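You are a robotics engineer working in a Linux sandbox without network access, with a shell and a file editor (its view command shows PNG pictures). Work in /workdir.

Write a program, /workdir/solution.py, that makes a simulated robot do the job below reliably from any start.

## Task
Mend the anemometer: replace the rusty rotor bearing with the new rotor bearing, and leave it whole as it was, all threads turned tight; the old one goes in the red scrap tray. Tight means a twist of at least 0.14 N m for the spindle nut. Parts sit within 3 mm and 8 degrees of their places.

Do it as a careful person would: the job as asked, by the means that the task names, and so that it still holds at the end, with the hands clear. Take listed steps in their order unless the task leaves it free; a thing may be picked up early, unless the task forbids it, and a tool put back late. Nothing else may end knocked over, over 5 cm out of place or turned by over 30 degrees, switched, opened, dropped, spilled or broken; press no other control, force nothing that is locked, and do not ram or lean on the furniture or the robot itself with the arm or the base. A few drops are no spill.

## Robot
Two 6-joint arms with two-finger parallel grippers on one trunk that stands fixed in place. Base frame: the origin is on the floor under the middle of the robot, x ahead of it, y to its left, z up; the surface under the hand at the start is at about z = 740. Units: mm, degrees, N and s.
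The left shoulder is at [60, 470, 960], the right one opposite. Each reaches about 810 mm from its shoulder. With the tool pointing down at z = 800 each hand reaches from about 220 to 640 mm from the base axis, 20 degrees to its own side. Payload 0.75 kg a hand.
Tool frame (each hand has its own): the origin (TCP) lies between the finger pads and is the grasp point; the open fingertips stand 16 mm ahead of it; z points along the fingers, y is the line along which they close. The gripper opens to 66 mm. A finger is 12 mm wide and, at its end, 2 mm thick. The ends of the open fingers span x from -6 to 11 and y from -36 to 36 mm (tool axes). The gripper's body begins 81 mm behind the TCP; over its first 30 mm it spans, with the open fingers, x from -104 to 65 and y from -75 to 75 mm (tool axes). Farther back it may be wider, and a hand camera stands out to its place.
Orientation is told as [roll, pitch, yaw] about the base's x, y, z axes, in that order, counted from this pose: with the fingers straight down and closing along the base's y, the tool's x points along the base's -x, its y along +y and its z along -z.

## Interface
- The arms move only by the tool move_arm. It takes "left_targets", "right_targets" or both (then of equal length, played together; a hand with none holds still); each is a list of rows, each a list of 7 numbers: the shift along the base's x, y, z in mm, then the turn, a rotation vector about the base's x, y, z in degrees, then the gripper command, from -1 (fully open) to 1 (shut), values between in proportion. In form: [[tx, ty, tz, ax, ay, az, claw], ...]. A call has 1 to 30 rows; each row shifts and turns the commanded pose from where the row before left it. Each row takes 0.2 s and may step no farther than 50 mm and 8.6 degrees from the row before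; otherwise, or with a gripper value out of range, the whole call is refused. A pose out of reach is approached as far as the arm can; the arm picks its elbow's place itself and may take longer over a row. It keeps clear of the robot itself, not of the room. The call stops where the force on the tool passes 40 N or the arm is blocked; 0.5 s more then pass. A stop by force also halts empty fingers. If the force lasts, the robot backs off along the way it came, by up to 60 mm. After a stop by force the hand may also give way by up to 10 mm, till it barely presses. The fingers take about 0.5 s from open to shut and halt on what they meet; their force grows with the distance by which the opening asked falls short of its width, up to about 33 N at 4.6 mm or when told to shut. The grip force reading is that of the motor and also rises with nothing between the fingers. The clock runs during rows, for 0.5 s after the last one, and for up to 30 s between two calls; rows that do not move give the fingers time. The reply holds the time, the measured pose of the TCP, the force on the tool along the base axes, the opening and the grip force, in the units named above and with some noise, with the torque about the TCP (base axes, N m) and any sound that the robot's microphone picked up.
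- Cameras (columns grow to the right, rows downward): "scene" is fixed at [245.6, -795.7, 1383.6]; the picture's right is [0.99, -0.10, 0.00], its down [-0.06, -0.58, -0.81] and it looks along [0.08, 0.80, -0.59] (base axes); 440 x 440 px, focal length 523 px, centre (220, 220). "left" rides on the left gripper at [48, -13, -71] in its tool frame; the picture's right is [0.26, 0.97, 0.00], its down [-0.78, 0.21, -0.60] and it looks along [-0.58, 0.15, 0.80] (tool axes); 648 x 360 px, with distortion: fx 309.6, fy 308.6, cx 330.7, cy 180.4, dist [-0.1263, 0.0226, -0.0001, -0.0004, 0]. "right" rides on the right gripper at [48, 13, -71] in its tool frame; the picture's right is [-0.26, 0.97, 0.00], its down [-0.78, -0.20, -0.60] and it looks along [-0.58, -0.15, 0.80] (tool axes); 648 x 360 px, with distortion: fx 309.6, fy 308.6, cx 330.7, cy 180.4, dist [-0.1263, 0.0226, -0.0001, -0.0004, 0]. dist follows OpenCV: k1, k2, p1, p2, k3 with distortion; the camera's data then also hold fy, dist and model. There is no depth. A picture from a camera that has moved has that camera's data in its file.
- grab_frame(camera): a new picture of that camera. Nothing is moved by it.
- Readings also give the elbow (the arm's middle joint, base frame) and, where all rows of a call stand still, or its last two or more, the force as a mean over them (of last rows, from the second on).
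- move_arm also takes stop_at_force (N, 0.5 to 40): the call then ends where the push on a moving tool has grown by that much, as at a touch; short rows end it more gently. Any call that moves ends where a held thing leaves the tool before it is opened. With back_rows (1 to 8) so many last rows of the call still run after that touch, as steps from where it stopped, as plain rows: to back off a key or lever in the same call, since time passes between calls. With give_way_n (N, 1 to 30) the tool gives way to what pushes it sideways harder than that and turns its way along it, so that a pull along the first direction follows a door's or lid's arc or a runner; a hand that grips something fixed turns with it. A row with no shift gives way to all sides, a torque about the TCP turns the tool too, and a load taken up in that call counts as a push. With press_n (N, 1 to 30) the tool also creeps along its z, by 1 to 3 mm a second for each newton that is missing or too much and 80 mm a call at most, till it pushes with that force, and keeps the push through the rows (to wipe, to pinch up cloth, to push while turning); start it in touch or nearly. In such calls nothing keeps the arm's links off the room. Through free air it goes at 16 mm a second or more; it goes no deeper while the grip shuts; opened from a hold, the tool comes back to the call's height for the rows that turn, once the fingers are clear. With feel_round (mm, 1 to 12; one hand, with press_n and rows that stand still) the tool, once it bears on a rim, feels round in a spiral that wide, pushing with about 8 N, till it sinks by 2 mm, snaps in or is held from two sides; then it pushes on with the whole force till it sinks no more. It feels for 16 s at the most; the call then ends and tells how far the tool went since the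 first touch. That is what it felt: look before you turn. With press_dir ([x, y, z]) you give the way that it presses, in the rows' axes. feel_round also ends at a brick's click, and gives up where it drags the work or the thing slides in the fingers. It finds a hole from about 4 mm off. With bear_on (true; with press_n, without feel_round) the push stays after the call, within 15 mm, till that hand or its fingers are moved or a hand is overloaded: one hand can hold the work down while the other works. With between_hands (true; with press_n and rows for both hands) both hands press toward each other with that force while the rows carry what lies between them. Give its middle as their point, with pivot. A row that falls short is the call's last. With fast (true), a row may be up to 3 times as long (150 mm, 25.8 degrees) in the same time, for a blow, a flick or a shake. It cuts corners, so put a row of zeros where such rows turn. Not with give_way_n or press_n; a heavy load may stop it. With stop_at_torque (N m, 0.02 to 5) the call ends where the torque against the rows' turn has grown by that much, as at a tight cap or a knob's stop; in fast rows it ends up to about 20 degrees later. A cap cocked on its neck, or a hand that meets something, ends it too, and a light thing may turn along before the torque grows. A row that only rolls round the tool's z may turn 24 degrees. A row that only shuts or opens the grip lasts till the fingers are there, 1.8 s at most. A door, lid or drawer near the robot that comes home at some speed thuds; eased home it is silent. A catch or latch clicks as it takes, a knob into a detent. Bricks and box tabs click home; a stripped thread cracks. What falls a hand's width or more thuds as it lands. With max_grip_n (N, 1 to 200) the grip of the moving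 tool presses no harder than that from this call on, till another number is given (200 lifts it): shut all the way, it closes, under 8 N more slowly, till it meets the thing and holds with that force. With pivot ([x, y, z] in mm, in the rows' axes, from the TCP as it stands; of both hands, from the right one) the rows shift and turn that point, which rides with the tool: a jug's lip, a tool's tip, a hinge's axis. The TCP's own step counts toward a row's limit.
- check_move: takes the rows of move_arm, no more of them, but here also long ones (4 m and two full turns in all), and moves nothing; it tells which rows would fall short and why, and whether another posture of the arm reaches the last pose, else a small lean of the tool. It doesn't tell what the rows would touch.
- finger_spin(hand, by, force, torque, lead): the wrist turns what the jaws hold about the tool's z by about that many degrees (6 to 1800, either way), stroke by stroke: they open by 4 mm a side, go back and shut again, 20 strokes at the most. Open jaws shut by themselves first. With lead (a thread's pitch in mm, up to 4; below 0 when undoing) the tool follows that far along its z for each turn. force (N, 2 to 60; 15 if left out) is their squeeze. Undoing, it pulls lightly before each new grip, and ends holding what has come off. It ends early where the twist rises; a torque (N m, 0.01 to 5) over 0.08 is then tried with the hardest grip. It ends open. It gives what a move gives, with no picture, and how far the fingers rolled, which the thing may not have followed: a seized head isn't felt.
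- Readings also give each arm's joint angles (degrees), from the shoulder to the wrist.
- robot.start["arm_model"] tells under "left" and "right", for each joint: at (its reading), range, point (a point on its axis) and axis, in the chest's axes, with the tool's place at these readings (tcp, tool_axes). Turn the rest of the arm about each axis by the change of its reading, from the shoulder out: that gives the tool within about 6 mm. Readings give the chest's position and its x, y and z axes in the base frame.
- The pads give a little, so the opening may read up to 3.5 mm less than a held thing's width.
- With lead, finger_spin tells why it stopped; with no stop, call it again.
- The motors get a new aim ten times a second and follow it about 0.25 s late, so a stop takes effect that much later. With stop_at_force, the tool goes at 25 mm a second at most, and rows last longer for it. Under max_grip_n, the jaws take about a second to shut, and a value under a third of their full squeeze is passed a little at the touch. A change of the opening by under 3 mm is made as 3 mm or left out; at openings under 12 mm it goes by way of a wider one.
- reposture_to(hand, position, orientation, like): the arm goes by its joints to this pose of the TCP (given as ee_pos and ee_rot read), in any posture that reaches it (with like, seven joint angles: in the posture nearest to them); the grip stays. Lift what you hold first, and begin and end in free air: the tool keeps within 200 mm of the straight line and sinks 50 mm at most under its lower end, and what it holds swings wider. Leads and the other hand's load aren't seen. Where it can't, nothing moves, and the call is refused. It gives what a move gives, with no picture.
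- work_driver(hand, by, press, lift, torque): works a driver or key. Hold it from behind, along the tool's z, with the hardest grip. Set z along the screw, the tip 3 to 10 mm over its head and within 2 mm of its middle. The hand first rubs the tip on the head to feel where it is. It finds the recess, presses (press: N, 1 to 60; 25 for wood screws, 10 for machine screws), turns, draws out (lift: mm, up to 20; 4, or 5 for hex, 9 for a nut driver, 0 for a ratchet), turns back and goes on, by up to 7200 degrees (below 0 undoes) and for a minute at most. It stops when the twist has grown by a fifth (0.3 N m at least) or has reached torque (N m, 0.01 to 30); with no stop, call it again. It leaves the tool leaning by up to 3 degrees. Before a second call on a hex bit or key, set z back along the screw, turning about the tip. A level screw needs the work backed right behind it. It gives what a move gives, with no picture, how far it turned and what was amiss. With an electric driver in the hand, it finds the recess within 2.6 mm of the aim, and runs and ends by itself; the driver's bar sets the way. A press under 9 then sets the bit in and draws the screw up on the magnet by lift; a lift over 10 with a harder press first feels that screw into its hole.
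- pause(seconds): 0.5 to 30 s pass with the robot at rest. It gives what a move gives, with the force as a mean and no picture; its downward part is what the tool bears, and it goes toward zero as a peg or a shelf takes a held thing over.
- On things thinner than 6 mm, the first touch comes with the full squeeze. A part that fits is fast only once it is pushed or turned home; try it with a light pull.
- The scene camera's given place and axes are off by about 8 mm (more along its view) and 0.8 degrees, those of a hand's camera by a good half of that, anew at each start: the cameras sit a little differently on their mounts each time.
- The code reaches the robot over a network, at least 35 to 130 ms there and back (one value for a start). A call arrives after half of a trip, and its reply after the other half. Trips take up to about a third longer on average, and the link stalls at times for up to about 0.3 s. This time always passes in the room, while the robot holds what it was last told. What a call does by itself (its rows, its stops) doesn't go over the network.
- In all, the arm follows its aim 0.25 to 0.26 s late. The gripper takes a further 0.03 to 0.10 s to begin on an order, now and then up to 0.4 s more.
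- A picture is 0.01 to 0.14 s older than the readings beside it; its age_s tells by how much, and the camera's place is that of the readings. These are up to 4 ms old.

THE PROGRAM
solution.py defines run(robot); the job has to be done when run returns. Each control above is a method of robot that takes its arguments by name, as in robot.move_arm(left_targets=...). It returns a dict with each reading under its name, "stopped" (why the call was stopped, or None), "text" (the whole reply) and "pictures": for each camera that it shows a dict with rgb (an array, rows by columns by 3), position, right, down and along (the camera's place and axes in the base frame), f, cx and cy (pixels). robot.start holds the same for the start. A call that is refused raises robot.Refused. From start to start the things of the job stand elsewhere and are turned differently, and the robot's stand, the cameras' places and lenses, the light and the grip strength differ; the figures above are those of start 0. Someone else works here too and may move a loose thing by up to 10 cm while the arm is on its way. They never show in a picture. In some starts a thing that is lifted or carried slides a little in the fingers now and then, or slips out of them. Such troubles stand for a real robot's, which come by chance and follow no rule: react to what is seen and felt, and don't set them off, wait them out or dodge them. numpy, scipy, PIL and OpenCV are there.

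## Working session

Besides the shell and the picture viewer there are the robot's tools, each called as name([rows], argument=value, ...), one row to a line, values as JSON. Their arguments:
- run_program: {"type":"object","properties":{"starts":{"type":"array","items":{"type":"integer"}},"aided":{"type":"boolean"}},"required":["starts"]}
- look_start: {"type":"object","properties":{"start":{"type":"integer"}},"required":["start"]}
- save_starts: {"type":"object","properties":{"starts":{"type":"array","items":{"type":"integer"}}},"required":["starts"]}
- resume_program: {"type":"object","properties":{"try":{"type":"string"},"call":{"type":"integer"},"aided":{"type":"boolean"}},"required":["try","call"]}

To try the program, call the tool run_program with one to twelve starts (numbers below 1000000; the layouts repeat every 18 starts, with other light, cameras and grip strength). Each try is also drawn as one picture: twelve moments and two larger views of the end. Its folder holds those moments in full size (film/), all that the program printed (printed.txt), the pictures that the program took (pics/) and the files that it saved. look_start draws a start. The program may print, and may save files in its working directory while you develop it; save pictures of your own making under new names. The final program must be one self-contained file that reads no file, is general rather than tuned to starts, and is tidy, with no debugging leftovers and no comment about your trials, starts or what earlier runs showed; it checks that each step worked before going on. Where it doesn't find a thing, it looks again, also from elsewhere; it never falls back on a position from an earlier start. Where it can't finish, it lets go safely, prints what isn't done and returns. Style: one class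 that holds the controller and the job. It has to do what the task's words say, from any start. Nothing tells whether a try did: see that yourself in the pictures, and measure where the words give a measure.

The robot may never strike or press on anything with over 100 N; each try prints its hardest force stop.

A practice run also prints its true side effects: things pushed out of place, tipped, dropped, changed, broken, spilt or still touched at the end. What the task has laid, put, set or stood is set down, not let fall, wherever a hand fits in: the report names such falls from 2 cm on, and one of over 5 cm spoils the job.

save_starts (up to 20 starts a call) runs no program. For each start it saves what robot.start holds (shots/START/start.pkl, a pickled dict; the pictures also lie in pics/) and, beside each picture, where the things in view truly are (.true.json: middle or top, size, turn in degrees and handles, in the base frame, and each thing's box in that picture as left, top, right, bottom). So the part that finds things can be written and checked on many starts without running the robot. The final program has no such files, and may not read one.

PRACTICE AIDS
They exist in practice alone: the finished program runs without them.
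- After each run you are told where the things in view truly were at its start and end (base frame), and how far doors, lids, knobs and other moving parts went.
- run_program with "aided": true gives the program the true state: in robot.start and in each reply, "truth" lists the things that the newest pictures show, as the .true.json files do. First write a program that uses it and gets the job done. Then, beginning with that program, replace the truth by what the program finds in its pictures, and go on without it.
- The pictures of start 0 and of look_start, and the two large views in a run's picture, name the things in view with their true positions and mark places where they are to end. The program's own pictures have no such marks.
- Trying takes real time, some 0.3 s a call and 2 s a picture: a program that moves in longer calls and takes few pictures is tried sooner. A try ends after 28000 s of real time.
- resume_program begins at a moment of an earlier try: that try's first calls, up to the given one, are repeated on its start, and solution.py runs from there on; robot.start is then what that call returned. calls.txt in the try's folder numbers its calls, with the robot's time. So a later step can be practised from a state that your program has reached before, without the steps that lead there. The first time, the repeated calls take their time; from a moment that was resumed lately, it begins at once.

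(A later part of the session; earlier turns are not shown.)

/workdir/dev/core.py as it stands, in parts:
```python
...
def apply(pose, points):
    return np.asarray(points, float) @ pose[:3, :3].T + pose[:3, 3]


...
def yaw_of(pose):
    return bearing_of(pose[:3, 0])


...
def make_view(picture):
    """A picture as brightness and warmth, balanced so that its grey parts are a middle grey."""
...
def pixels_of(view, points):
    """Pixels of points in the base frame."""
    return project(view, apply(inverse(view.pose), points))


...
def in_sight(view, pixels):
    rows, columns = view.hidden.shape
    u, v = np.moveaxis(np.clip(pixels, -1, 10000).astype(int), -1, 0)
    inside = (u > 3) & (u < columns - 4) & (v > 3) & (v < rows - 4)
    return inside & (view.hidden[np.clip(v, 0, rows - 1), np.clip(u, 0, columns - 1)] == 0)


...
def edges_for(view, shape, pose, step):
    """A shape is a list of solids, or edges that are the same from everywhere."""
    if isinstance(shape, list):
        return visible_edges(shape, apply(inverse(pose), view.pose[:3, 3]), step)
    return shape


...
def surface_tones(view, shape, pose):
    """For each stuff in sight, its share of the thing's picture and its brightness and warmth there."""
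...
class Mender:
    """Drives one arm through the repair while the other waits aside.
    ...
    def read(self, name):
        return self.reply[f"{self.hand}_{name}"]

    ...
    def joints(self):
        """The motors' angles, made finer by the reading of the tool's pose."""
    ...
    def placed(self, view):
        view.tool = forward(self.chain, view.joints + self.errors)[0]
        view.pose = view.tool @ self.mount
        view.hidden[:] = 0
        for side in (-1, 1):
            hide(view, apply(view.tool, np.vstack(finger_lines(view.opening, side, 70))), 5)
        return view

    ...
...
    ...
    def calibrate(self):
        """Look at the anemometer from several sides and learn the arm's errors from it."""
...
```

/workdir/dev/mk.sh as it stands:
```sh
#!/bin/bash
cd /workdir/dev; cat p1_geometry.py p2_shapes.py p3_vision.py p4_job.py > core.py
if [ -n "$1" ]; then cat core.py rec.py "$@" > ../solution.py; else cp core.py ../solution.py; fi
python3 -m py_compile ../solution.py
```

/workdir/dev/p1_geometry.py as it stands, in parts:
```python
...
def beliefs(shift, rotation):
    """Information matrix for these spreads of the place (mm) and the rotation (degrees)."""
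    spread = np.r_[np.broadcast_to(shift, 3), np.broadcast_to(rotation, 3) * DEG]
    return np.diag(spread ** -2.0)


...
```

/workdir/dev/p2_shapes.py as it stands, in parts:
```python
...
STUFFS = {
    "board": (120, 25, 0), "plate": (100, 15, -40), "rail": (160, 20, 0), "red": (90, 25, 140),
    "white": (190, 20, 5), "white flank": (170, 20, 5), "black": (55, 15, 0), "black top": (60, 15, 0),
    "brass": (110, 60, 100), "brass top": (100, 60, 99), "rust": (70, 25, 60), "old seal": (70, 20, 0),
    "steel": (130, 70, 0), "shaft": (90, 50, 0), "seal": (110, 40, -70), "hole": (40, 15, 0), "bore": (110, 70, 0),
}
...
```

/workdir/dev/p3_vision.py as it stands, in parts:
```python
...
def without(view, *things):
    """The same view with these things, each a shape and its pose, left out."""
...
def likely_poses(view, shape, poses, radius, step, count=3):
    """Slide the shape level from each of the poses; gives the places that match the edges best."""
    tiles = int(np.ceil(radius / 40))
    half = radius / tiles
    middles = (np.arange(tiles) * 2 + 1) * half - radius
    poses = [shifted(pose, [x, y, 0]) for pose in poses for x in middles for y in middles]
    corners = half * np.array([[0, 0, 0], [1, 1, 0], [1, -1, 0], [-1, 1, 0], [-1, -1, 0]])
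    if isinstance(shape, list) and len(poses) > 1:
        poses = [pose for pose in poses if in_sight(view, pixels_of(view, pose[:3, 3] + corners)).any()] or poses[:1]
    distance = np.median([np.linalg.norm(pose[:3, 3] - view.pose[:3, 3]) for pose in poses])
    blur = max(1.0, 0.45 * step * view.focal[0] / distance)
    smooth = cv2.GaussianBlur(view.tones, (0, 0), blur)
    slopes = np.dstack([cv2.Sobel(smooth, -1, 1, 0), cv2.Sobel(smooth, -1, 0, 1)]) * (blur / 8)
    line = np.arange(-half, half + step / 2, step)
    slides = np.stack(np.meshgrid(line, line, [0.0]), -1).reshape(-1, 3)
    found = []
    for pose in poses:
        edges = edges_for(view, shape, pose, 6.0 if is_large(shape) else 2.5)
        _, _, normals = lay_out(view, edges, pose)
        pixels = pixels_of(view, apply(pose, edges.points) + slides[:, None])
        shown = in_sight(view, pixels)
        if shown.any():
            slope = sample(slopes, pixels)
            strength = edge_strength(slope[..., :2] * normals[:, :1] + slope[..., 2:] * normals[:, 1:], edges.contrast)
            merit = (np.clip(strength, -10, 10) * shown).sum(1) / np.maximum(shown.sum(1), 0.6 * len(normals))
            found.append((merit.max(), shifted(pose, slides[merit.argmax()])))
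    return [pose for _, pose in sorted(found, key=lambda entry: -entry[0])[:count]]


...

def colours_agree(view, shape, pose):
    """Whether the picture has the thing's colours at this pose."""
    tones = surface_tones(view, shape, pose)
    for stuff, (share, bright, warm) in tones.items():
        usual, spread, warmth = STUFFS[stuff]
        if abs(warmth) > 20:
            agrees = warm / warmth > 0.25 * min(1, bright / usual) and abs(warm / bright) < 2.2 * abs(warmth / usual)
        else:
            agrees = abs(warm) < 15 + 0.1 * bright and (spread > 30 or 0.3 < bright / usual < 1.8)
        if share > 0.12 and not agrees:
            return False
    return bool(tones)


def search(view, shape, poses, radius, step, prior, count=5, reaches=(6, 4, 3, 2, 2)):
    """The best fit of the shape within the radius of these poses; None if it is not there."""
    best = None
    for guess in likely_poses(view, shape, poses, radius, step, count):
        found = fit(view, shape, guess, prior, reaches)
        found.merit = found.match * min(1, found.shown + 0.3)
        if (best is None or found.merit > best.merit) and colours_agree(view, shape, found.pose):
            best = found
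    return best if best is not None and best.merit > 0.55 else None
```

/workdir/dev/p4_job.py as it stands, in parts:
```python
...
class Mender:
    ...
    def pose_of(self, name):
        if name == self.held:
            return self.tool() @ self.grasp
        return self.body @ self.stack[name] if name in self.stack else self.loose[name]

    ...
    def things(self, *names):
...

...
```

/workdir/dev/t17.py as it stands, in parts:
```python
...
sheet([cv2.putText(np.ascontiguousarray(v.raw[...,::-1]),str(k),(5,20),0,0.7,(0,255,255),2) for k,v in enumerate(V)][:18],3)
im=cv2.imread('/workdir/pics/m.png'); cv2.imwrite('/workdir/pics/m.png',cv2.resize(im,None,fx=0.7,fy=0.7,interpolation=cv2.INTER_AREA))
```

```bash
        return [(SHAPES[name], self.body if name == "body" else self.pose_of(name)) for name in names if name]

    def all_but(self, *names):
        """The shapes and poses of all other known things that are not in the hand."""
        return self.things(*(name for name in ("body", *self.stack, *self.loose) if name not in names))

    def obstacles(self, things):
        """Points on these things, and on a slope behind the board where other things may stand."""
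        behind = [[BOARD_CORNERS[1, 0] + 20 + z / 2, y, z] for y in range(-400, 401, 20) for z in range(0, 301, 20)]
        return np.vstack([apply(self.body, behind)] + [apply(pose, outline_of(shape)) for shape, pose in things])

    def on_board(self, points, margin=0):
        flat = apply(inverse(self.body), points)[..., :2]
        return bool(((flat > BOARD_CORNERS[0] + margin) & (flat < BOARD_CORNERS[1] - margin)).all())

    # -- looking ------------------------------------------------------------------------------

    def look(self):
        """A picture from the working hand, with the camera's true pose and the fingers hidden."""
        self.call("pause", seconds=0.5)
        self.check_hold()
        view = make_view(self.robot.grab_frame(camera=self.hand)["pictures"][self.hand])
        view.joints, view.opening = self.joints(), self.read("gripper_width")
        return self.placed(view)

    def placed(self, view):
        view.tool = forward(self.chain, view.joints + self.errors)[0]
        view.pose = view.tool @ self.mount
        view.hidden[:] = 0
        for side in (-1, 1):
            hide(view, apply(view.tool, np.vstack(finger_lines(view.opening, side, 70))), 5)
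        return view

    def see_rotor(self, view, wide=False):
        """Bring the yaw of the rotor on the spindle up to date."""
        pose, prior = self.pose_of("rotor"), beliefs([0.5, 0.5, 0.5], [0.3, 0.3, 10])
        found = fit(view, SHAPES["rotor"], pose, prior)
        if wide or found.match < 0.7:
            turned = [pose @ frame(spin(yaw)) for yaw in range(-60, 60, 4)]
            found = search(view, SHAPES["rotor"], turned, 1, 3, prior, 3)
        if found is not None:
            self.stack["rotor"][:3, :3] = spin(yaw_of(inverse(self.body) @ found.pose))

    def see_body(self, view):
        """Bring the body's pose up to date; False if the picture does not show it."""
        view, expected = without(view, *self.things(self.held)), upright(self.body)
        prior = beliefs(4, [0.4, 0.4, 3])
        if "rotor" in self.stack:
            self.see_rotor(view)
        found = fit(view, self.assembly(), expected, prior)
        if found.match < 0.7:
            found = search(view, self.assembly(), [expected], 24, 2, prior, 2) or found
        L("  body", found.match, found.shown, offset(found.pose, expected) * U)
        if found.match > 0.6:
            self.body = found.pose
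        return found.match > 0.6

    def see_held(self, view):
        """Bring the held part's pose in the fingers up to date."""
        shape, guess = SHAPES[self.held], view.tool @ self.grasp
        prior = beliefs([4, 0.5, 4], [0.6, 6, 5])
        found = fit(view, shape, guess, prior)
        if found.match < 0.75:
            guesses = [guess @ twist([0, 0, z, 0, tilt * DEG, 0]) for z in range(-12, 13, 3) for tilt in (-20, 0, 20)]
            other = search(view, shape, guesses, 9, 1.5, prior, 4)
            found = other if other is not None and other.match > found.match else found
        L("  held", self.held, found.match, found.shown, offset(inverse(guess) @ found.pose, np.eye(4)) * U, (inverse(view.tool) @ found.pose)[:3, 3])
        if found.match < 0.5:
            raise InterruptedError(f"the {self.held} cannot be made out in the fingers")
        self.grasp = inverse(view.tool) @ found.pose

    def see_loose(self, view, name, middle, radius):
        """Search for a loose thing on the board; True if it is there."""
        view = without(view, *self.things(self.held), *self.all_but(name))
        yaws = {"tray": range(0, 180, 15), "rotor": range(0, 120, 10)}.get(name, [0])
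        if radius < 20 and name in self.loose:
            yaws = [yaw_of(self.loose[name])]
        level = self.body[2, 3] + (PARTS[name].rest if name in PARTS else 0)
        poses = [frame(spin(yaw), [*middle[:2], level]) for yaw in yaws]
        step = 2 if radius < 20 else 6 if is_large(SHAPES[name]) else 3
        found = search(view, SHAPES[name], poses, radius, step, beliefs([8, 8, 1.5], [1, 1, 10]), 6)
        L("  loose", name, radius, found and (round(found.match, 2), round(found.shown, 2), apply(inverse(self.body), found.pose[:3, 3])))
        if found is None or not self.on_board(found.pose[:3, 3], -10):
            return False
        self.loose[name] = found.pose
        return True

    def lookouts(self, near):
        """Poses from which the camera covers the board, the nearest to this place first."""
        for swing, across in ((0, (130,)), (70, (250, 130, 10, -110)), (-70, (250, 130, 10, -110))):
            targets = [apply(self.body, [x, self.side * y, 0]) for x in (-130, -40, 50) for y in across]
            for target in sorted(targets, key=lambda target: np.linalg.norm(target - near)):
                yaw = yaw_of(self.body) + swing
                pose = tool_pose(target + spin(yaw) @ [-40, 0, 215], yaw)
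                if np.linalg.norm((pose[:3, 3] - self.shoulder)[:2]) < 600 and abs(self.swing(pose)) < 140:
                    yield target, self.within_reach(pose)

    def survey(self, *names):
        """Search the board for these loose things."""
        near = self.loose[names[0]][:3, 3] if names[0] in self.loose else apply(self.body, [-130, 0, 0])
        for name in names:
            self.loose.pop(name, None)
        for target, pose in self.lookouts(near):
            self.travel(pose)
            view = self.look()
            for name in names:
                if name not in self.loose:
                    self.see_loose(view, name, target, 280)
            if all(name in self.loose for name in names):
                return
        raise RuntimeError("cannot find the " + " and the ".join(name for name in names if name not in self.loose))

    # -- finding the anemometer and calibrating on it -----------------------------------------

    def step_aside(self):
        self.go(tool_pose([280, 380 * self.side, 1080], 0))

    def overviews(self):
        """Pictures of the table: the scene camera's first, then those of each hand."""
        yield make_view(self.robot.grab_frame(camera="scene")["pictures"]["scene"])
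        yield make_view(self.robot.start["pictures"]["scene"])
        for hand in ("right", "left"):
            self.use(hand)
            for x, y in ((330, 130), (420, 150), (250, 150), (330, 330), (440, 330)):
                self.go(tool_pose([x, y * self.side, 1020], 0))
                view = self.look()
                self.step_aside()
                yield view

    def mast(self):
        """The assembly without the rotor's arms and cups, whose yaw may be any."""
        return SHAPES["body"] + [solid for name, pose in self.stack.items()
                                 for solid in moved(SHAPES[name][:1] if name != "nut" else SHAPES[name], pose)] \
            + moved(SHAPES["cowl"][1:2], self.stack["cowl"])

    def find_anemometer(self):
        """Find it roughly, and choose the hand on its side."""
        for hand in ("left", "right"):
            self.use(hand)
            self.step_aside()
        poses = [frame(spin(yaw), [420, y, BOARD_HEIGHT]) for y in (-320, 0, 320) for yaw in range(-45, 45, 15)]
        for view in self.overviews():
            found = search(view, self.mast(), poses, 160, 7, beliefs([15, 15, 5], [3, 3, 10]), 8)
            if found is not None:
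                place = np.r_[found.pose[:2, 3], BOARD_HEIGHT]
                self.body = frame(spin(bearing_of(place) + wrap(yaw_of(found.pose) - bearing_of(place), 90)), place)
                L("found", found.merit, place, yaw_of(self.body))
                return self.use("left" if place[1] > 0 else "right")
        raise RuntimeError("cannot find the anemometer")

    def fit_fingers(self, view):
        """The tool's pose in the camera's frame, from the outline of the fingers."""
        view = SimpleNamespace(**{**vars(view), "hidden": np.zeros_like(view.hidden)})
        edges, prior = finger_edges(view.opening), beliefs(6, 0.6)
        guesses = likely_poses(view, edges, [shifted(view.tool, UP * z) for z in range(-12, 13, 3)], 12, 1.0, 2)
        best = max((fit(view, edges, pose, prior, expected=view.tool) for pose in guesses), key=lambda f: f.match)
        best.pose = inverse(view.pose) @ best.pose
        return best

    def adjust(self, sightings, fingers):
        """Find the joints' errors, the camera's mount and the body's pose that explain the sightings."""
        body, mount = self.body, self.given_mount

        def weighed(seen, pose):
            scale = np.linalg.cholesky(seen.information + beliefs(50, 30)).T
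            return scale @ offset(inverse(seen.pose) @ pose, np.eye(4))

        def misses(x):
            camera, thing = mount @ twist(x[6:12]), body @ twist(x[12:])
            rows = [weighed(seen, inverse(forward(self.chain, seen.joints + x[:6])[0] @ camera) @ thing)
                    for seen in sightings]
            rows += [weighed(seen, inverse(camera)) for seen in fingers]
            lean = thing[:2, 2] / (0.1 * DEG)
            return np.r_[np.concatenate(rows) / 2, x[:12] / spread[:12], lean]

        spread = np.r_[0.01 * DEG, [2 * DEG] * 5, [5] * 3, [0.6 * DEG] * 3, [20] * 3, [3 * DEG] * 3]
        start = np.r_[self.errors, offset(inverse(mount) @ self.mount, np.eye(4)), np.zeros(6)]
        x = least_squares(misses, start, x_scale=spread, loss="soft_l1", f_scale=2, max_nfev=30).x
        self.errors, self.mount, self.body = x[:6], mount @ twist(x[6:12]), body @ twist(x[12:])
        L("cal res", misses(x).std())

    def viewpoint(self, swing, height, back):
        """A reachable pose from which the camera faces the anemometer."""
        yaw = self.outward(self.body[:3, 3]) + swing
        place = self.body[:3, 3] + spin(yaw) @ [-back, 0, height]
        for nearer in range(0, 81, 10):
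            pose = tool_pose(place + nearer * unit((self.shoulder - place) * [1, 1, 0]), yaw)
            if self.joints_for(pose) is not None:
                return pose
        return self.within_reach(pose)

    def calibrate(self):
        """Look at the anemometer from several sides and learn the arm's errors from it."""
        sightings, fingers = [], []
        self.swing_to(self.viewpoint(0, 230, 90))
        for place in ((0, 230, 90), (-45, 210, 60), (-70, 180, 10), (-15, 175, 15), (0, 190, 150), (45, 200, 70),
                      (70, 180, 15), (20, 175, 40), (-30, 220, 110), (30, 220, 110), (-90, 190, 50), (90, 190, 50)):
            swing, height, back = place
            self.go(self.viewpoint(swing, height if sightings else max(height, 220), back))
            view = self.look()
            seen = self.fit_fingers(view)
            if seen.match > 0.75:
                fingers.append(seen)
                if not sightings:
                    self.mount = inverse(seen.pose)
                    view = self.placed(view)
            shape, radius = (self.assembly(), 36 if len(sightings) < 3 else 10) if sightings else (self.mast(), 80)
            found = search(view, shape, [self.body], radius, 3, beliefs(15, 5), 2, WIDE_REACHES)
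            L("cal", swing, seen.match, found and (round(found.match, 2), round(found.shown, 2), offset(found.pose, self.body) * U))
            if found is not None:
                sightings.append(SimpleNamespace(pose=inverse(view.pose) @ found.pose, joints=view.joints,
                                                 information=found.information))
                self.adjust(sightings, fingers)
                self.see_rotor(self.placed(view), wide=len(sightings) == 1)
            if len(sightings) == 8:
                break
        if len(sightings) < 5 or not fingers:
            raise RuntimeError("cannot see the anemometer well enough")
        self.rotor_yaw = yaw_of(self.stack["rotor"])
        L("res", np.degrees(self.errors), offset(inverse(self.given_mount) @ self.mount, np.eye(4)) * U, self.body[:3, 3], "rotor", self.rotor_yaw)

    def feel_friction(self):
        """Learn what the force reads while the tool rises and sinks freely over the anemometer."""
        self.travel(self.viewpoint(0, 155, 0))
        readings = []
        for rise in (4, 4, 4, 4, -4, -4, -4, -4):
            self.go(shifted(self.tool(), UP * rise), pace=4, rest=1)
            readings.append(self.read("force")[2])
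        self.rising, self.sinking = np.mean(readings[1:4]), np.mean(readings[5:])
        L("friction", np.array(readings))

    # -- taking and setting down --------------------------------------------------------------

    def grip_pose(self, name, pose, yaw, lean=0.0):
        """Where the tool takes a part that stands at this pose."""
        pads = pose[:3, 3] + UP * (PARTS[name].fingertips + 5)
        return tool_pose(pads, yaw, lean) @ frame(None, [-1.8, 0, 5 - FINGERTIP])

    def plan_grip(self, name, swing=0.0):
        """The grip, as near to this swing as may be, that is within reach and clear of other things."""
        pose = self.pose_of(name)
        outward = self.outward(pose[:3, 3])
        if name == "rotor":
            ways = [(yaw_of(pose) + 60 + 120 * k, 0) for k in range(3)]
        else:
            ways = [(outward + turned, 0) for turned in range(-120, 121, 15)]
        if name not in self.stack and name != "rotor":
            ways += [(outward, lean) for lean in (8, 16, 24)]
        points = self.obstacles(self.things(*self.loose) if name in self.stack else self.all_but(name))
        ranked = []
        for yaw, lean in ways:
            grip = self.grip_pose(name, pose, yaw, lean)
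            if self.joints_for(grip) is not None and self.joints_for(shifted(grip, UP * 20)) is not None:
                clearance = hand_clearance(grip, PARTS[name].width + 14, points)
                ranked.append((min(clearance, 12) - 0.03 * abs(self.swing(grip) - swing) - 0.3 * lean, clearance, grip))
        if not ranked:
            raise RuntimeError(f"the {name} is out of reach")
        _, clearance, grip = max(ranked, key=lambda entry: entry[0])
        L("  grip", name, "clearance", clearance, "swing", self.swing(grip))
        return grip

    def approach(self, name):
        """Hover over the part and see where it is now; gives the grip."""
        for _ in range(4):
            grip = self.plan_grip(name)
            self.travel(self.within_reach(shifted(grip, UP * 38)))
            self.set_opening(PARTS[name].width + 14)
            view = self.look()
            if name in self.stack:
                if self.see_body(view):
                    return self.plan_grip(name, self.swing(grip))
            elif self.see_loose(view, name, self.loose[name][:3, 3], 12):
                better = self.plan_grip(name, self.swing(grip))
                if abs(self.swing(better) - self.swing(grip)) < 20:
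                    return better
            else:
                self.survey(name)
        raise InterruptedError(f"the {name} cannot be made out")

    def close_on(self, name, force=GRIP_FORCE):
        """Shut the fingers on the part that stands between them."""
        self.set_opening(0, max_grip_n=force)
        if abs(self.read("gripper_width") - PARTS[name].width) > 4:
            self.set_opening(PARTS[name].width + 14)
            raise InterruptedError(f"the fingers did not close on the {name}")
        tool, pose = self.tool(), self.pose_of(name)
        turned = wrap(yaw_of(pose) - yaw_of(tool), 120) if name == "rotor" else 0
        self.grasp = inverse(tool) @ frame(spin(yaw_of(tool) + turned), pose[:3, 3])
        self.grasp[1, 3] = 0
        self.stack.pop(name, None)
        self.loose.pop(name, None)
        self.held = name

    def take(self, name):
        grip = self.approach(name)
        self.go(shifted(grip, UP * 20), shifted(grip, UP * 4), pace=10)
        self.settle(grip)
        self.close_on(name)

    def let_go(self, on_spindle):
        """Take the pressure off the held part and open the fingers."""
        for _ in range(12):
            if self.push() < 2:
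                break
            self.go(shifted(self.tool(), UP * 2), rest=1)
        name, pose = self.held, upright(self.pose_of(self.held))
        if on_spindle:
            self.stack[name] = frame(spin(yaw_of(pose) - yaw_of(self.body)), UP * self.height_of(name))
        else:
            self.loose[name] = pose
        self.held = None
        self.set_opening(PARTS[name].width + 12)

    def nudge(self, goal, rise, slack):
        """Move the held part up or down a little, and toward the goal's axis where it is off by over the slack."""
        pose = self.pose_of(self.held)
        miss = offset(goal, pose)
        for part, allowed in ((slice(0, 2), slack), (slice(3, 5), slack * DEG)):
            miss[part] *= 0.8 * max(0, 1 - allowed / (np.linalg.norm(miss[part]) + 1e-9))
        L("    nudge", rise, "h", self.height_of(self.held), "miss", offset(goal, pose)[[0, 1, 3, 4]] * [1, 1, 57, 57], "F", np.array(self.read("force")))
        target = frame(turn(miss[3:] * [1, 1, 0]) @ pose[:3, :3], pose[:3, 3] + [*miss[:2], rise])
        self.go(target @ inverse(self.grasp), pace=4, rest=1)

    def lower(self, goal, force, slack):
        """Lower the held part along the goal's axis till it is pushed back with this force; gives the height left."""
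        for _ in range(50):
            left = self.pose_of(self.held)[2, 3] - goal[2, 3]
            if self.push() > force or left < -3:
                break
            self.nudge(goal, -np.clip(left / 2, 2.5, 6), slack)
        L("  lowered", left, self.push())
        return left

    def plan_parking(self, name, reserved=()):
        """A pose on the board where the part and the hand that holds it are clear of everything."""
        things = self.all_but(name, *(("cowl", "nut") if name == "rotor" and "nut" in self.stack else ())) + list(reserved)
        points, outline = self.obstacles(things), outline_of(SHAPES[name], 10)
        tree = cKDTree(np.vstack([apply(pose, outline_of(shape) * scale)[:, :2]
                                  for shape, pose in things for scale in (1, 0.6, 0.2)]))
        spots = apply(self.body, [[x, y, PARTS[name].rest] for x in range(-160, 101, 10) for y in range(-330, 331, 10)])
        reach = np.linalg.norm((spots - self.shoulder)[:, :2], axis=1)
        spots = spots[np.argsort(np.linalg.norm(spots - self.body[:3, 3], axis=1) + np.abs(reach - 440))]
        for gap, farthest in ((40, 530), (28, 560), (15, 580)):
            for spot in spots:
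                if not 290 < np.linalg.norm((spot - self.shoulder)[:2]) < farthest or tree.query(spot[:2])[0] < gap + 14:
                    continue
                for swing in (0, 20, -20, 40, -40, 60, -60):
                    yaw = self.outward(spot) + swing
                    pose = frame(spin(yaw + 180), spot)
                    placed, grip = apply(pose, outline), self.grip_pose(name, pose, yaw)
                    if (self.on_board(placed, 0 if name == "rotor" else 25) and tree.query(placed[:, :2])[0].min() > gap
                            and hand_clearance(grip, PARTS[name].width + 14, points) > 15
                            and self.joints_for(grip) is not None):
                        return pose
        raise RuntimeError(f"there is no room to put the {name} down")

    def plan_scrapping(self):
        """The middle of the tray, with the fingers opening along its length if the arm can reach that."""
        tray, name = self.loose["tray"], self.held
        place = tray[:3, 3] + UP * TRAY_FLOOR
        outward = self.outward(place)
        yaws = [outward + wrap(yaw_of(tray) + 90 - outward, 180), outward]
        for yaw, lean in [(yaws[0], 0)] + [(outward, lean) for lean in (0, 8, 16, 24)]:
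            pose = frame(spin(yaw + 180) @ turn([0, lean * DEG, 0]), place + UP * lean / 4)
            if self.joints_for(shifted(pose, UP * 45) @ inverse(self.grasp)) is not None:
                return pose
        raise RuntimeError("the tray is out of reach")

    def is_bare(self, view, name, pose):
        """Whether the picture shows nothing but board where the part is to stand."""
        outline = outline_of(SHAPES[name], 3) * [1, 1, 0]
        points = np.vstack([apply(pose, outline + 25 * unit(outline) * k) for k in (-0.4, 0, 0.5, 1)])
        pixels = pixels_of(view, np.c_[points[:, :2], np.full(len(points), self.body[2, 3])])
        tones = sample(view.tones, pixels)[in_sight(without(view, *self.things(name), *self.all_but()), pixels)]
        return len(tones) < 10 or (np.abs(tones - np.median(tones, axis=0)) > (45, 25)).any(1).mean() < 0.03

    def choose_place(self):
        """Hover over a place for the held part, and see that it is still fit for it."""
        name = self.held
        for attempt in range(3):
            if name == "rusty bearing":
                place = self.plan_scrapping()
            else:
                rotor = [(SHAPES["rotor"], self.plan_parking("rotor"))] if "rotor" in self.stack else []
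                place = self.plan_parking(name, rotor)
            self.travel(self.within_reach(shifted(place, UP * 120) @ inverse(self.grasp)))
            view = self.look()
            self.see_held(view)
            if name == "rusty bearing":
                if self.see_loose(view, "tray", place[:3, 3], 15):
                    return self.plan_scrapping()
                self.survey("tray")
            elif attempt or self.is_bare(view, name, place):
                return place
            else:
                L("NOT BARE")
                self.survey(*self.loose)
        raise InterruptedError("the tray cannot be made out")

    def set_down(self):
        place = self.choose_place()
        self.go(*(shifted(place, UP * height) @ inverse(self.grasp) for height in (45, 14)))
        left = self.lower(place, 3.5, 2.0)
        if left > 6:
            raise InterruptedError(f"the {self.held} met something on its way down")
        self.let_go(on_spindle=False)
        self.go(self.within_reach(shifted(self.tool(), UP * 45)), pace=12)

    # -- taking apart -------------------------------------------------------------------------

    def axis(self, height, yaw):
        """The pose of a part on the spindle."""
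        return self.body @ frame(spin(yaw - yaw_of(self.body)), UP * height)

    def body_lift(self, level):
        """How far the body has been dragged up from this level."""
        view, body = self.look(), self.body
        self.see_held(view)
        lift = self.body[2, 3] - level if self.see_body(view) else 0.0
        self.body = body
        return lift

    def draw_off(self):
        """Lift the held part off the spindle; one that sits tight is twisted to and fro meanwhile."""
        name = self.held
        view = self.look()
        self.see_held(view)
        self.see_body(view)
        self.body = upright(self.body)
        level, axis = self.body[2, 3], self.axis(0, yaw_of(self.pose_of(name)))
        tight, lift, next_look = False, 0.0, self.height_of(name) + 3
        for _ in range(70):
            height = self.height_of(name)
            if height > SPINDLE_TOP + 8:
                return
            if tight and height < SPINDLE_TOP + 1 + lift:
                way = -150 if self.swing(self.tool()) > 0 else 150
                rise = np.clip(6 - 2 * lift - max(0, self.pull() - 3) / 2, -2, 6)
                self.roll(way, 22, rise / 2)
                self.roll(-way, 22, rise / 2)
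                L("    twist", rise, "h", self.height_of(name), "F", np.array(self.read("force")), np.array(self.read("torque")))
                if np.linalg.norm(offset(axis, self.pose_of(name))[:2]) > 2.5:
                    self.nudge(axis, 0, 1.0)
            else:
                self.nudge(axis, 3 if height < PARTS[name].seat + 8 else 5, 1.0)
            if tight or self.pull() > 3.5 or self.height_of(name) > next_look:
                lift, next_look = self.body_lift(level), self.height_of(name) + 14
                tight = tight or lift > 1.5 or self.pull() > 5
                L("  lift", lift, "pull", self.pull(), "tight", tight)
                if lift > 4:
                    self.nudge(axis, 2 - lift, 1.0)
        raise RuntimeError(f"the {name} does not come off the spindle")

    def grip_nut(self, swing, force=GRIP_FORCE):
        """Wind the open hand round to this swing and take the nut."""
        self.roll(swing - self.swing(self.tool()), 22)
        self.settle(self.grip_pose("nut", self.pose_of("nut"), yaw_of(self.tool()) + 180) @ frame(None, [0.6, 0, 0]))
        self.close_on("nut", force)

    def release_nut(self, height):
        self.held, self.stack["nut"] = None, frame(None, UP * height)
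        self.set_opening(PARTS["nut"].width + 12)

    def unscrew(self):
        """Turn the nut stroke by stroke till it can be lifted."""
        seat = PARTS["nut"].seat
        self.go(shifted(self.approach("nut"), UP * 6), pace=10)
        for _ in range(16):
            height = self.height_of("nut")
            self.grip_nut(-STROKE / 2)
            before = self.tool()[2, 3]
            self.roll(STROKE, 16)
            height = min(height + THREAD_PITCH * STROKE / 360, seat + THREAD_LENGTH)
            L("  stroke", height, "rose", self.tool()[2, 3] - before, np.array(self.read("force")), np.array(self.read("torque")))
            if height > seat + THREAD_LENGTH - 1 and self.nut_lifts(before):
                return
            self.release_nut(height)
        raise RuntimeError("the nut does not come off")

    def nut_lifts(self, start):
        """Pull lightly; if the body comes along, lower it again."""
        level, axis = self.body[2, 3], self.axis(0, yaw_of(self.pose_of("nut")))
        for _ in range(8):
            if self.tool()[2, 3] > start + 4.5 or self.pull() > 8:
                break
            self.nudge(axis, 2.5, 2.0)
        lift = self.body_lift(level)
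        L("  nut lifts", self.tool()[2, 3] - start, "lift", lift, "pull", self.pull())
        if self.tool()[2, 3] - start - lift > 3 and lift < 2:
            return True
        for _ in range(10):
            if self.pull() < 0 and self.tool()[2, 3] < start + 2:
                break
            self.nudge(axis, -2.5, 2.0)
        return False

    def remove(self, name):
        """Take a part off the spindle; the rusty bearing goes into the tray, the others onto the board."""
        if name in self.stack:
            if name == "nut":
                self.unscrew()
            else:
                self.take(name)
            self.draw_off()
        elif self.held != name:
            self.survey(name)
            self.take(name)
        self.set_down()

    # -- putting together ---------------------------------------------------------------------

    def yaw_on_spindle(self, name):
        """The rotor goes back as it stood; the nut starts with the hand wound back for a stroke."""
        straight = self.outward(self.body[:3, 3]) + 180
        if name == "rotor":
            return straight + wrap(yaw_of(self.body) + self.rotor_yaw - straight, 120)
        return straight + (STROKE / 2 - 5 if name == "nut" else 0)

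    def thread_on(self):
        """Bring the held part's bore over the spindle and lower it as far as it goes lightly."""
        name = self.held
        yaw = self.yaw_on_spindle(name)
        self.travel(self.axis(SPINDLE_TOP + 22, yaw) @ inverse(self.grasp))
        view = self.look()
        self.see_held(view)
        if not self.see_body(view):
            raise InterruptedError("the spindle cannot be made out")
        self.body = upright(self.body)
        bore = self.grasp[:3, 3]
        self.settle(self.axis(SPINDLE_TOP + 7, yaw) @ inverse(self.grasp), bore, across=0.7, height=3.5, tilt=0.7)
        return self.lower(self.axis(PARTS[name].seat, yaw), 4, 0.4)

    def mend(self):
        self.find_anemometer()
        self.calibrate()
        self.feel_friction()
        self.survey("tray", "new bearing")
        keep(self, "ready")
        for name in ("nut", "cowl", "rotor", "rusty bearing"):
            self.remove(name)
            tr(self, "")
            mark(self, name.split()[0])


EOF
cat > e7.py <<'EOF'
def mark(m,tag): m.call('pause',seconds=0.5); keep(m,tag)
def job(robot):
    m=Mender(robot); m.mend()
EOF
./mk.sh e7.py; grep -n "SEATS" *.py | grep -v "^t1\|^geo\|^t[0-9]" | head
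```

```text
(no output)
```

run_program(starts=[3], aided=true)

```text
start 3: the program ran to its end; ended at 56 s after 40 calls; force stops 0; side effects: none; picture: runs/020_start3/film.png
truly, at the start (base frame, mm): new rotor bearing middle [341.0, -169.0, 757.0], turned 69.0 degrees; cup rotor middle [447.0, -79.0, 836.0], turned -90.0 degrees; rain cowl middle [450.0, -60.0, 853.0], turned -90.0 degrees; spindle nut middle [450.0, -60.0, 870.0], turned -90.0 degrees; rusty rotor bearing middle [450.0, -60.0, 819.0], turned -90.0 degrees; red scrap tray inside top [472.0, -237.0, 754.0], turned -94.0 degrees; scrap tray middle [472.0, -237.0, 764.0], turned -94.0 degrees; anemometer body middle [450.0, -60.0, 811.0], turned -90.0 degrees; anemometer kit board middle [420.0, -60.0, 749.0], turned -90.0 degrees; anemometer leaflet middle [698.0, -155.0, 873.0], turned -90.0 degrees
truly, at the end (base frame, mm): new rotor bearing middle [341.0, -169.0, 757.0], turned 69.0 degrees; cup rotor middle [447.0, -79.0, 836.0], turned -90.0 degrees; rain cowl middle [450.0, -60.0, 853.0], turned -90.0 degrees; spindle nut middle [450.0, -60.0, 870.0], turned -90.0 degrees; rusty rotor bearing middle [450.0, -60.0, 819.0], turned -90.0 degrees; red scrap tray inside top [472.0, -237.0, 754.0], turned -94.0 degrees; anemometer body middle [450.0, -60.0, 811.0], turned -90.0 degrees; anemometer kit board middle [420.0, -60.0, 749.0], turned -90.0 degrees; scrap tray middle [472.0, -237.0, 764.0], turned -94.0 degrees; anemometer leaflet middle [698.0, -155.0, 873.0], turned -90.0 degrees
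Traceback (most recent call last):
  File "solution.py", line 1376, in run
    try: job(robot)
         ~~~^^^^^^^
  File "solution.py", line 1393, in job
    m=Mender(robot); m.mend()
                     ~~~~~~^^
  File "solution.py", line 1332, in mend
    self.calibrate()
    ~~~~~~~~~~~~~~^^
  File "solution.py", line 1015, in calibrate
    raise RuntimeError("cannot see the anemometer well enough")
RuntimeError: cannot see the anemometer well enough
```

```bash
cd /workdir/dev; cat > dbg.sh <<'EOF'
#!/bin/bash
cd /workdir/runs; d=${1:-$(ls -d 0* 1* 2>/dev/null| tail -1)}; echo $d; cut -c1-${W:-220} $d/dbg.txt | sed 's/np.float64//g; s/array//g; s/anemometer //'
EOF
./dbg.sh | head -30; wc -l core.py
```

```text
020_start3
found 0.87 [464.92 -72.91 750.  ] 0.44
cal 0 0.88 ((0.89), (0.95), ([-18.92,  12.46,  -0.67,   0.76,   1.62,  -2.34]))
cal res 0.37
cal -45 0.96 None
cal -70 0.83 None
cal -15 1.0 None
cal 0 0.89 None
cal 45 0.91 None
cal 70 0.98 None
cal 20 0.94 None
cal -30 0.92 None
cal 30 0.92 None
cal -90 0.93 None
cal 90 0.9 None
Traceback (most recent call last):
  File "solution.py", line 1376, in run
    try: job(robot)
         ~~~^^^^^^^
  File "solution.py", line 1393, in job
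    m=Mender(robot); m.mend()
                     ~~~~~~^^
  File "solution.py", line 1332, in mend
    self.calibrate()
    ~~~~~~~~~~~~~~^^
  File "solution.py", line 1015, in calibrate
    raise RuntimeError("cannot see the well enough")
RuntimeError: cannot see the well enough

1341 core.py
```

```bash
cd /workdir/dev; cat > off.py <<'EOF'
"""offline helpers: replay a run's log, rebuild views"""
import pickle,sys,time,traceback
import core
from core import *
np.set_printoptions(precision=2,suppress=True,linewidth=190)
U=core.U=np.array([1,1,1,57.3,57.3,57.3])
def say(*a): print(' '.join(str(round(x,2)) if isinstance(x,(float,np.floating)) else str(x) for x in a).replace('np.float64','').replace('array',''))
core.L=say
for n in('keep','mark','tr'): setattr(core,n,lambda *a:None)
def dec(p): return {**p,'rgb':cv2.imdecode(p['rgb'],1)[...,::-1]}
def full(r): return {**r,'pictures':{c:dec(p) for c,p in r['pictures'].items()}}
def getlog(run): return pickle.load(open('/workdir/runs/%s/log.pkl'%run,'rb'))
class Replay:
    """gives the logged replies in order; pictures by their turn"""
    class Refused(Exception): pass
    def __init__(s,run): s.log=getlog(run); s.start=full(s.log[0][2]); s.i=0
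    def __getattr__(s,n):
        def f(**kw):
            s.i+=1
            while s.log[s.i][0]!=n or (n=='grab_frame' and s.log[s.i][1]!=kw): s.i+=1
            return full(s.log[s.i][2])
        return f
def load(run,state):
    log=getlog(run)
    m=Mender.__new__(Mender); vars(m).update(pickle.load(open('/workdir/runs/%s.pkl'%state,'rb')))
    views=[]
    for i,(n,kw,r) in enumerate(log):
        if m.hand+'_ee_pos' in r: m.reply=r
        if n=='grab_frame' and kw['camera']==m.hand:
            v=make_view(dec(r['pictures'][m.hand])); v.joints,v.opening=m.joints(),m.read('gripper_width'); v.i=i; v.raw=dec(r['pictures'][m.hand])['rgb']; v.truth=r.get('truth')
            views.append(m.placed(v))
    return m,views
def overlay(view,items,box=None,scale=3):
    raw=view.raw if hasattr(view,'raw') else np.uint8(np.clip(view.rgb,0,255))
    im=cv2.resize(np.ascontiguousarray(raw[...,::-1]),None,fx=scale,fy=scale,interpolation=cv2.INTER_CUBIC)
    allp=[]
    for k,(shape,pose) in enumerate(items):
        e=edges_for(view,shape,pose,1.0); px=pixels_of(view,apply(pose,e.points)); ok=in_sight(view,px); allp.append(px[ok])
        for p in px[ok]: cv2.circle(im,tuple(np.int32((p+0.5)*scale-0.5+0.5)),1,[(0,255,0),(255,0,255),(0,255,255)][k%3],-1)
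    if box:
        c=np.vstack(allp[:1]).mean(0)*scale; w,h=box; x=int(np.clip(c[0]-w/2,0,im.shape[1]-w)); y=int(np.clip(c[1]-h/2,0,im.shape[0]-h)); im=im[y:y+h,x:x+w]
    return im
def sheet(ims,cols,out='/workdir/pics/m.png'):
    ims=list(ims)
    while len(ims)%cols: ims.append(np.zeros_like(ims[0]))
    cv2.imwrite(out,np.vstack([np.hstack(ims[i:i+cols]) for i in range(0,len(ims),cols)]))
EOF
cat > t19.py <<'EOF'
from off import *
r=Replay('020_start3'); m=Mender(r); m.find_anemometer()
ca=core.colours_agree
def c2(v,s,p):
    a=ca(v,s,p); print(a,{k:np.round(x,2).tolist() for k,x in surface_tones(v,s,p).items() if x[0]>0.05}); return a
core.colours_agree=c2
try: m.calibrate()
except Exception as e: print(e)
print(yaw_of(m.stack['rotor']))
EOF
python3 t19.py 2>&1 | cut -c1-260 | head -24
```

```text
found 0.87 [464.92 -72.91 750.  ] 0.44
True {'white flank': [0.08, 135.42, 6.4], 'plate': [0.44, 91.96, -21.71], 'white': [0.17, 151.72, 8.29], 'rail': [0.14, 122.3, -2.74], 'brass top': [0.08, 98.46, 87.3]}
True {'white flank': [0.08, 135.28, 6.4], 'plate': [0.44, 91.96, -21.69], 'white': [0.17, 151.72, 8.31], 'rail': [0.14, 122.3, -2.76], 'brass top': [0.08, 98.46, 87.3]}
cal 0 0.88 ((0.89), (0.95), ([-18.92,  12.46,  -0.67,   0.76,   1.62,  -2.34]))
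cal res 0.37
False {'black top': [0.22, 142.6, 8.47], 'black': [0.76, 59.89, -1.57]}
False {'black top': [0.23, 142.29, 8.52], 'black': [0.76, 58.79, -1.56]}
False {'black top': [0.23, 142.45, 8.43], 'black': [0.76, 60.14, -1.49]}
False {'black': [0.34, 119.38, -1.26], 'plate': [0.31, 92.64, -25.19], 'white': [0.12, 156.92, 9.24], 'rail': [0.09, 127.18, -1.06], 'brass top': [0.07, 65.09, 67.13]}
cal -45 0.96 None
False {'black': [0.3, 115.32, -0.8], 'plate': [0.29, 98.47, -25.54], 'white': [0.15, 161.48, 8.94], 'rail': [0.06, 130.3, -1.65], 'brass top': [0.13, 43.13, 44.49]}
cal -70 0.83 None
False {'black': [0.33, 119.02, -1.51], 'plate': [0.29, 96.35, -22.97], 'white': [0.13, 158.47, 8.84], 'rail': [0.07, 128.41, -1.58], 'brass top': [0.11, 73.78, 75.3]}
cal -15 1.0 None
False {'black': [0.37, 108.52, -0.8], 'white flank': [0.08, 125.24, 8.13], 'plate': [0.23, 104.75, -22.84], 'white': [0.12, 134.13, 9.48], 'rail': [0.09, 125.46, -1.64]}
cal 0 0.89 None
False {'black': [0.35, 120.31, -1.59], 'white flank': [0.05, 125.86, 8.13], 'plate': [0.29, 101.3, -16.42], 'white': [0.11, 133.75, 9.73], 'rail': [0.09, 123.39, -1.99], 'brass top': [0.07, 197.22, 15.08]}
cal 45 0.91 None
False {'black': [0.34, 122.9, -0.55], 'plate': [0.3, 95.97, -19.47], 'white': [0.13, 143.62, 10.49], 'rail': [0.07, 125.3, -0.54], 'brass top': [0.11, 188.37, 42.89]}
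cal 70 0.98 None
False {'black': [0.3, 121.16, -0.96], 'white flank': [0.05, 134.98, 8.58], 'plate': [0.3, 95.1, -18.95], 'white': [0.13, 143.79, 10.19], 'rail': [0.08, 129.89, -0.56], 'brass top': [0.1, 103.24, 88.23]}
cal 20 0.94 None
False {'black': [0.25, 114.23, -1.06], 'white flank': [0.07, 139.19, 7.49], 'plate': [0.34, 88.28, -24.97], 'white': [0.12, 152.76, 9.97], 'rail': [0.11, 125.72, -1.12], 'brass top': [0.06, 77.93, 77.77]}
cal -30 0.92 None
```

```bash
cd /workdir/dev; python3 - <<'EOF'
s=open('p4_job.py').read()
s=s.replace('''        pose, prior = self.pose_of("rotor"), beliefs([0.5, 0.5, 0.5], [0.3, 0.3, 10])
''','''        view = without(view, *self.things(*(name for name in self.stack if name != "rotor")))
        pose, prior = self.pose_of("rotor"), beliefs(1, [0.5, 0.5, 10])
''')
open('p4_job.py','w').write(s)
s=open('p3_vision.py').read()
a=s.index('def colours_agree'); b=s.index('def search(')
s=s[:a]+'''def colours_agree(view, shape, pose):
    """Whether the picture has the thing's colours at this pose; glare may whiten a metal."""
    agreeing = 0
    for stuff, (share, bright, warm) in surface_tones(view, shape, pose).items():
        usual, spread, warmth = STUFFS[stuff]
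        if abs(warmth) > 20:
            glare = spread > 50 and bright > 160
            agreeing += share * (glare or 0.25 * min(1, bright / usual) < warm / warmth < 2.2 * bright / usual)
        else:
            agreeing += share * (abs(warm) < 15 + 0.1 * bright and (spread > 30 or 0.3 < bright / usual < 1.8))
    return agreeing > 0.75


'''+s[b:]
open('p3_vision.py','w').write(s)
EOF
./mk.sh e7.py; python3 t19.py 2>&1 | cut -c1-260 | head -34
```

```text
found 0.87 [464.92 -72.91 750.  ] 0.44
True {'rail': [0.14, 122.3, -2.74], 'white': [0.17, 151.72, 8.29], 'brass top': [0.08, 98.46, 87.3], 'white flank': [0.08, 135.42, 6.4], 'plate': [0.44, 91.96, -21.71]}
True {'rail': [0.14, 122.3, -2.76], 'white': [0.17, 151.72, 8.31], 'brass top': [0.08, 98.46, 87.3], 'white flank': [0.08, 135.28, 6.4], 'plate': [0.44, 91.96, -21.69]}
cal 0 0.88 ((0.89), (0.95), ([-18.92,  12.46,  -0.67,   0.76,   1.62,  -2.34]))
cal res 0.37
False {'black': [1.0, 120.41, -2.26]}
False {'rail': [0.09, 127.18, -1.06], 'white': [0.12, 156.92, 9.24], 'brass top': [0.07, 65.09, 67.13], 'plate': [0.31, 92.64, -25.19], 'black': [0.34, 119.38, -1.26]}
cal -45 0.96 None
False {'rail': [0.06, 130.3, -1.65], 'white': [0.15, 161.48, 8.94], 'brass top': [0.13, 43.13, 44.49], 'plate': [0.29, 98.47, -25.54], 'black': [0.3, 115.32, -0.8]}
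cal -70 0.83 None
False {'rail': [0.07, 128.41, -1.58], 'white': [0.13, 158.47, 8.84], 'brass top': [0.11, 73.78, 75.3], 'plate': [0.29, 96.35, -22.97], 'black': [0.33, 119.02, -1.51]}
cal -15 1.0 None
False {'rail': [0.09, 125.46, -1.64], 'white': [0.12, 134.13, 9.48], 'white flank': [0.08, 125.24, 8.13], 'plate': [0.23, 104.75, -22.84], 'black': [0.37, 108.52, -0.8]}
cal 0 0.89 None
False {'rail': [0.09, 123.39, -1.99], 'white': [0.11, 133.75, 9.73], 'brass top': [0.07, 197.22, 15.08], 'white flank': [0.05, 125.86, 8.13], 'plate': [0.29, 101.3, -16.42], 'black': [0.35, 120.31, -1.59]}
cal 45 0.91 None
False {'rail': [0.07, 125.3, -0.54], 'white': [0.13, 143.62, 10.49], 'brass top': [0.11, 188.37, 42.89], 'plate': [0.3, 95.97, -19.47], 'black': [0.34, 122.9, -0.55]}
cal 70 0.98 None
False {'rail': [0.08, 129.89, -0.56], 'white': [0.13, 143.79, 10.19], 'brass top': [0.1, 103.24, 88.23], 'white flank': [0.05, 134.98, 8.58], 'plate': [0.3, 95.1, -18.95], 'black': [0.3, 121.16, -0.96]}
cal 20 0.94 None
False {'rail': [0.11, 125.72, -1.12], 'white': [0.12, 152.76, 9.97], 'brass top': [0.06, 77.93, 77.77], 'white flank': [0.07, 139.19, 7.49], 'plate': [0.34, 88.28, -24.97], 'black': [0.25, 114.23, -1.06]}
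cal -30 0.92 None
False {'rail': [0.1, 118.55, -1.75], 'white': [0.12, 137.63, 9.42], 'brass top': [0.06, 146.04, 98.3], 'white flank': [0.06, 127.6, 8.06], 'plate': [0.26, 86.38, -15.75], 'black': [0.36, 119.46, -1.54]}
cal 30 0.92 None
False {'rail': [0.09, 123.43, -1.72], 'white': [0.13, 151.72, 9.09], 'brass top': [0.08, 56.2, 58.42], 'plate': [0.31, 95.18, -26.5], 'black': [0.31, 108.12, -1.29]}
cal -90 0.93 None
False {'rail': [0.09, 128.77, -1.3], 'white': [0.12, 136.46, 9.3], 'brass top': [0.07, 113.92, 94.98], 'white flank': [0.05, 114.11, 8.0], 'plate': [0.31, 92.87, -18.91], 'black': [0.32, 122.96, -1.45]}
cal 90 0.9 None
cannot see the anemometer well enough
0.0
```

```bash
cd /workdir/dev; python3 - <<'EOF'
s=open('p3_vision.py').read()
s=s.replace("if isinstance(shape, list) and len(poses) > 1:","if tiles > 1:")
open('p3_vision.py','w').write(s)
EOF
./mk.sh e7.py; python3 t19.py 2>&1 | cut -c1-260 | grep -v "^True" | head -34
```

```text
found 0.87 [464.92 -72.91 750.  ] 0.44
cal 0 0.88 ((0.89), (0.95), ([-18.92,  12.46,  -0.67,   0.76,   1.62,  -2.34]))
cal res 0.37
cal -45 0.96 ((0.92), (0.98), ([-2.55, -0.3 , -0.02, -0.  ,  0.4 , -0.09]))
cal res 0.35
cal -70 0.83 ((0.91), (0.72), ([-0.05,  0.6 ,  0.18,  0.13,  0.06,  0.1 ]))
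cal res 0.34
cal -15 1.0 ((0.86), (0.92), ([-0.01, -0.2 , -0.4 , -0.09,  0.04, -0.04]))
cal res 0.35
cal 0 0.89 ((0.92), (0.96), ([-0.2 ,  0.03, -0.13, -0.13,  0.18,  0.09]))
cal res 0.35
cal 45 0.91 ((0.94), (0.96), ([ 0.06,  0.13,  0.18,  0.01, -0.04, -0.17]))
cal res 0.36
cal 70 0.98 ((0.92), (0.87), ([-0.26, -0.01,  0.03, -0.12, -0.06, -0.07]))
cal res 0.47
cal 20 0.94 ((0.96), (0.88), ([ 0.1 ,  0.18, -0.1 , -0.03,  0.05,  0.09]))
cal res 0.48
res [ 0.    0.23 -0.06 -1.9  -0.85 -1.01] [ 4.92 -2.72  5.1  -0.11  0.45  0.25] [457.65 -64.77 748.46] rotor 30.01
30.010116251188023
```

run_program(starts=[3], aided=true)

```text
start 3: the program ran to its end; ended at 437 s after 326 calls; force stops 0; side effects: none; picture: runs/021_start3/film.png
truly, at the start (base frame, mm): new rotor bearing middle [341.0, -169.0, 757.0], turned 69.0 degrees; cup rotor middle [447.0, -79.0, 836.0], turned -90.0 degrees; rain cowl middle [450.0, -60.0, 853.0], turned -90.0 degrees; spindle nut middle [450.0, -60.0, 870.0], turned -90.0 degrees; rusty rotor bearing middle [450.0, -60.0, 819.0], turned -90.0 degrees; red scrap tray inside top [472.0, -237.0, 754.0], turned -94.0 degrees; scrap tray middle [472.0, -237.0, 764.0], turned -94.0 degrees; anemometer body middle [450.0, -60.0, 811.0], turned -90.0 degrees; anemometer kit board middle [420.0, -60.0, 749.0], turned -90.0 degrees; anemometer leaflet middle [698.0, -155.0, 873.0], turned -90.0 degrees
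truly, at the end (base frame, mm): new rotor bearing middle [341.0, -169.0, 757.0], turned 69.0 degrees; cup rotor middle [363.0, -342.0, 771.0], turned -137.0 degrees; rain cowl middle [529.0, -361.0, 757.0], turned -63.0 degrees; spindle nut middle [301.0, -99.0, 760.0], turned 40.0 degrees; rusty rotor bearing middle [472.0, -235.0, 761.0], turned -154.0 degrees; red scrap tray inside top [472.0, -237.0, 754.0], turned -94.0 degrees; scrap tray middle [472.0, -237.0, 764.0], turned -94.0 degrees; anemometer body middle [450.0, -59.0, 811.0], turned -91.0 degrees; anemometer kit board middle [420.0, -60.0, 749.0], turned -90.0 degrees; anemometer leaflet middle [698.0, -155.0, 873.0], turned -90.0 degrees
```

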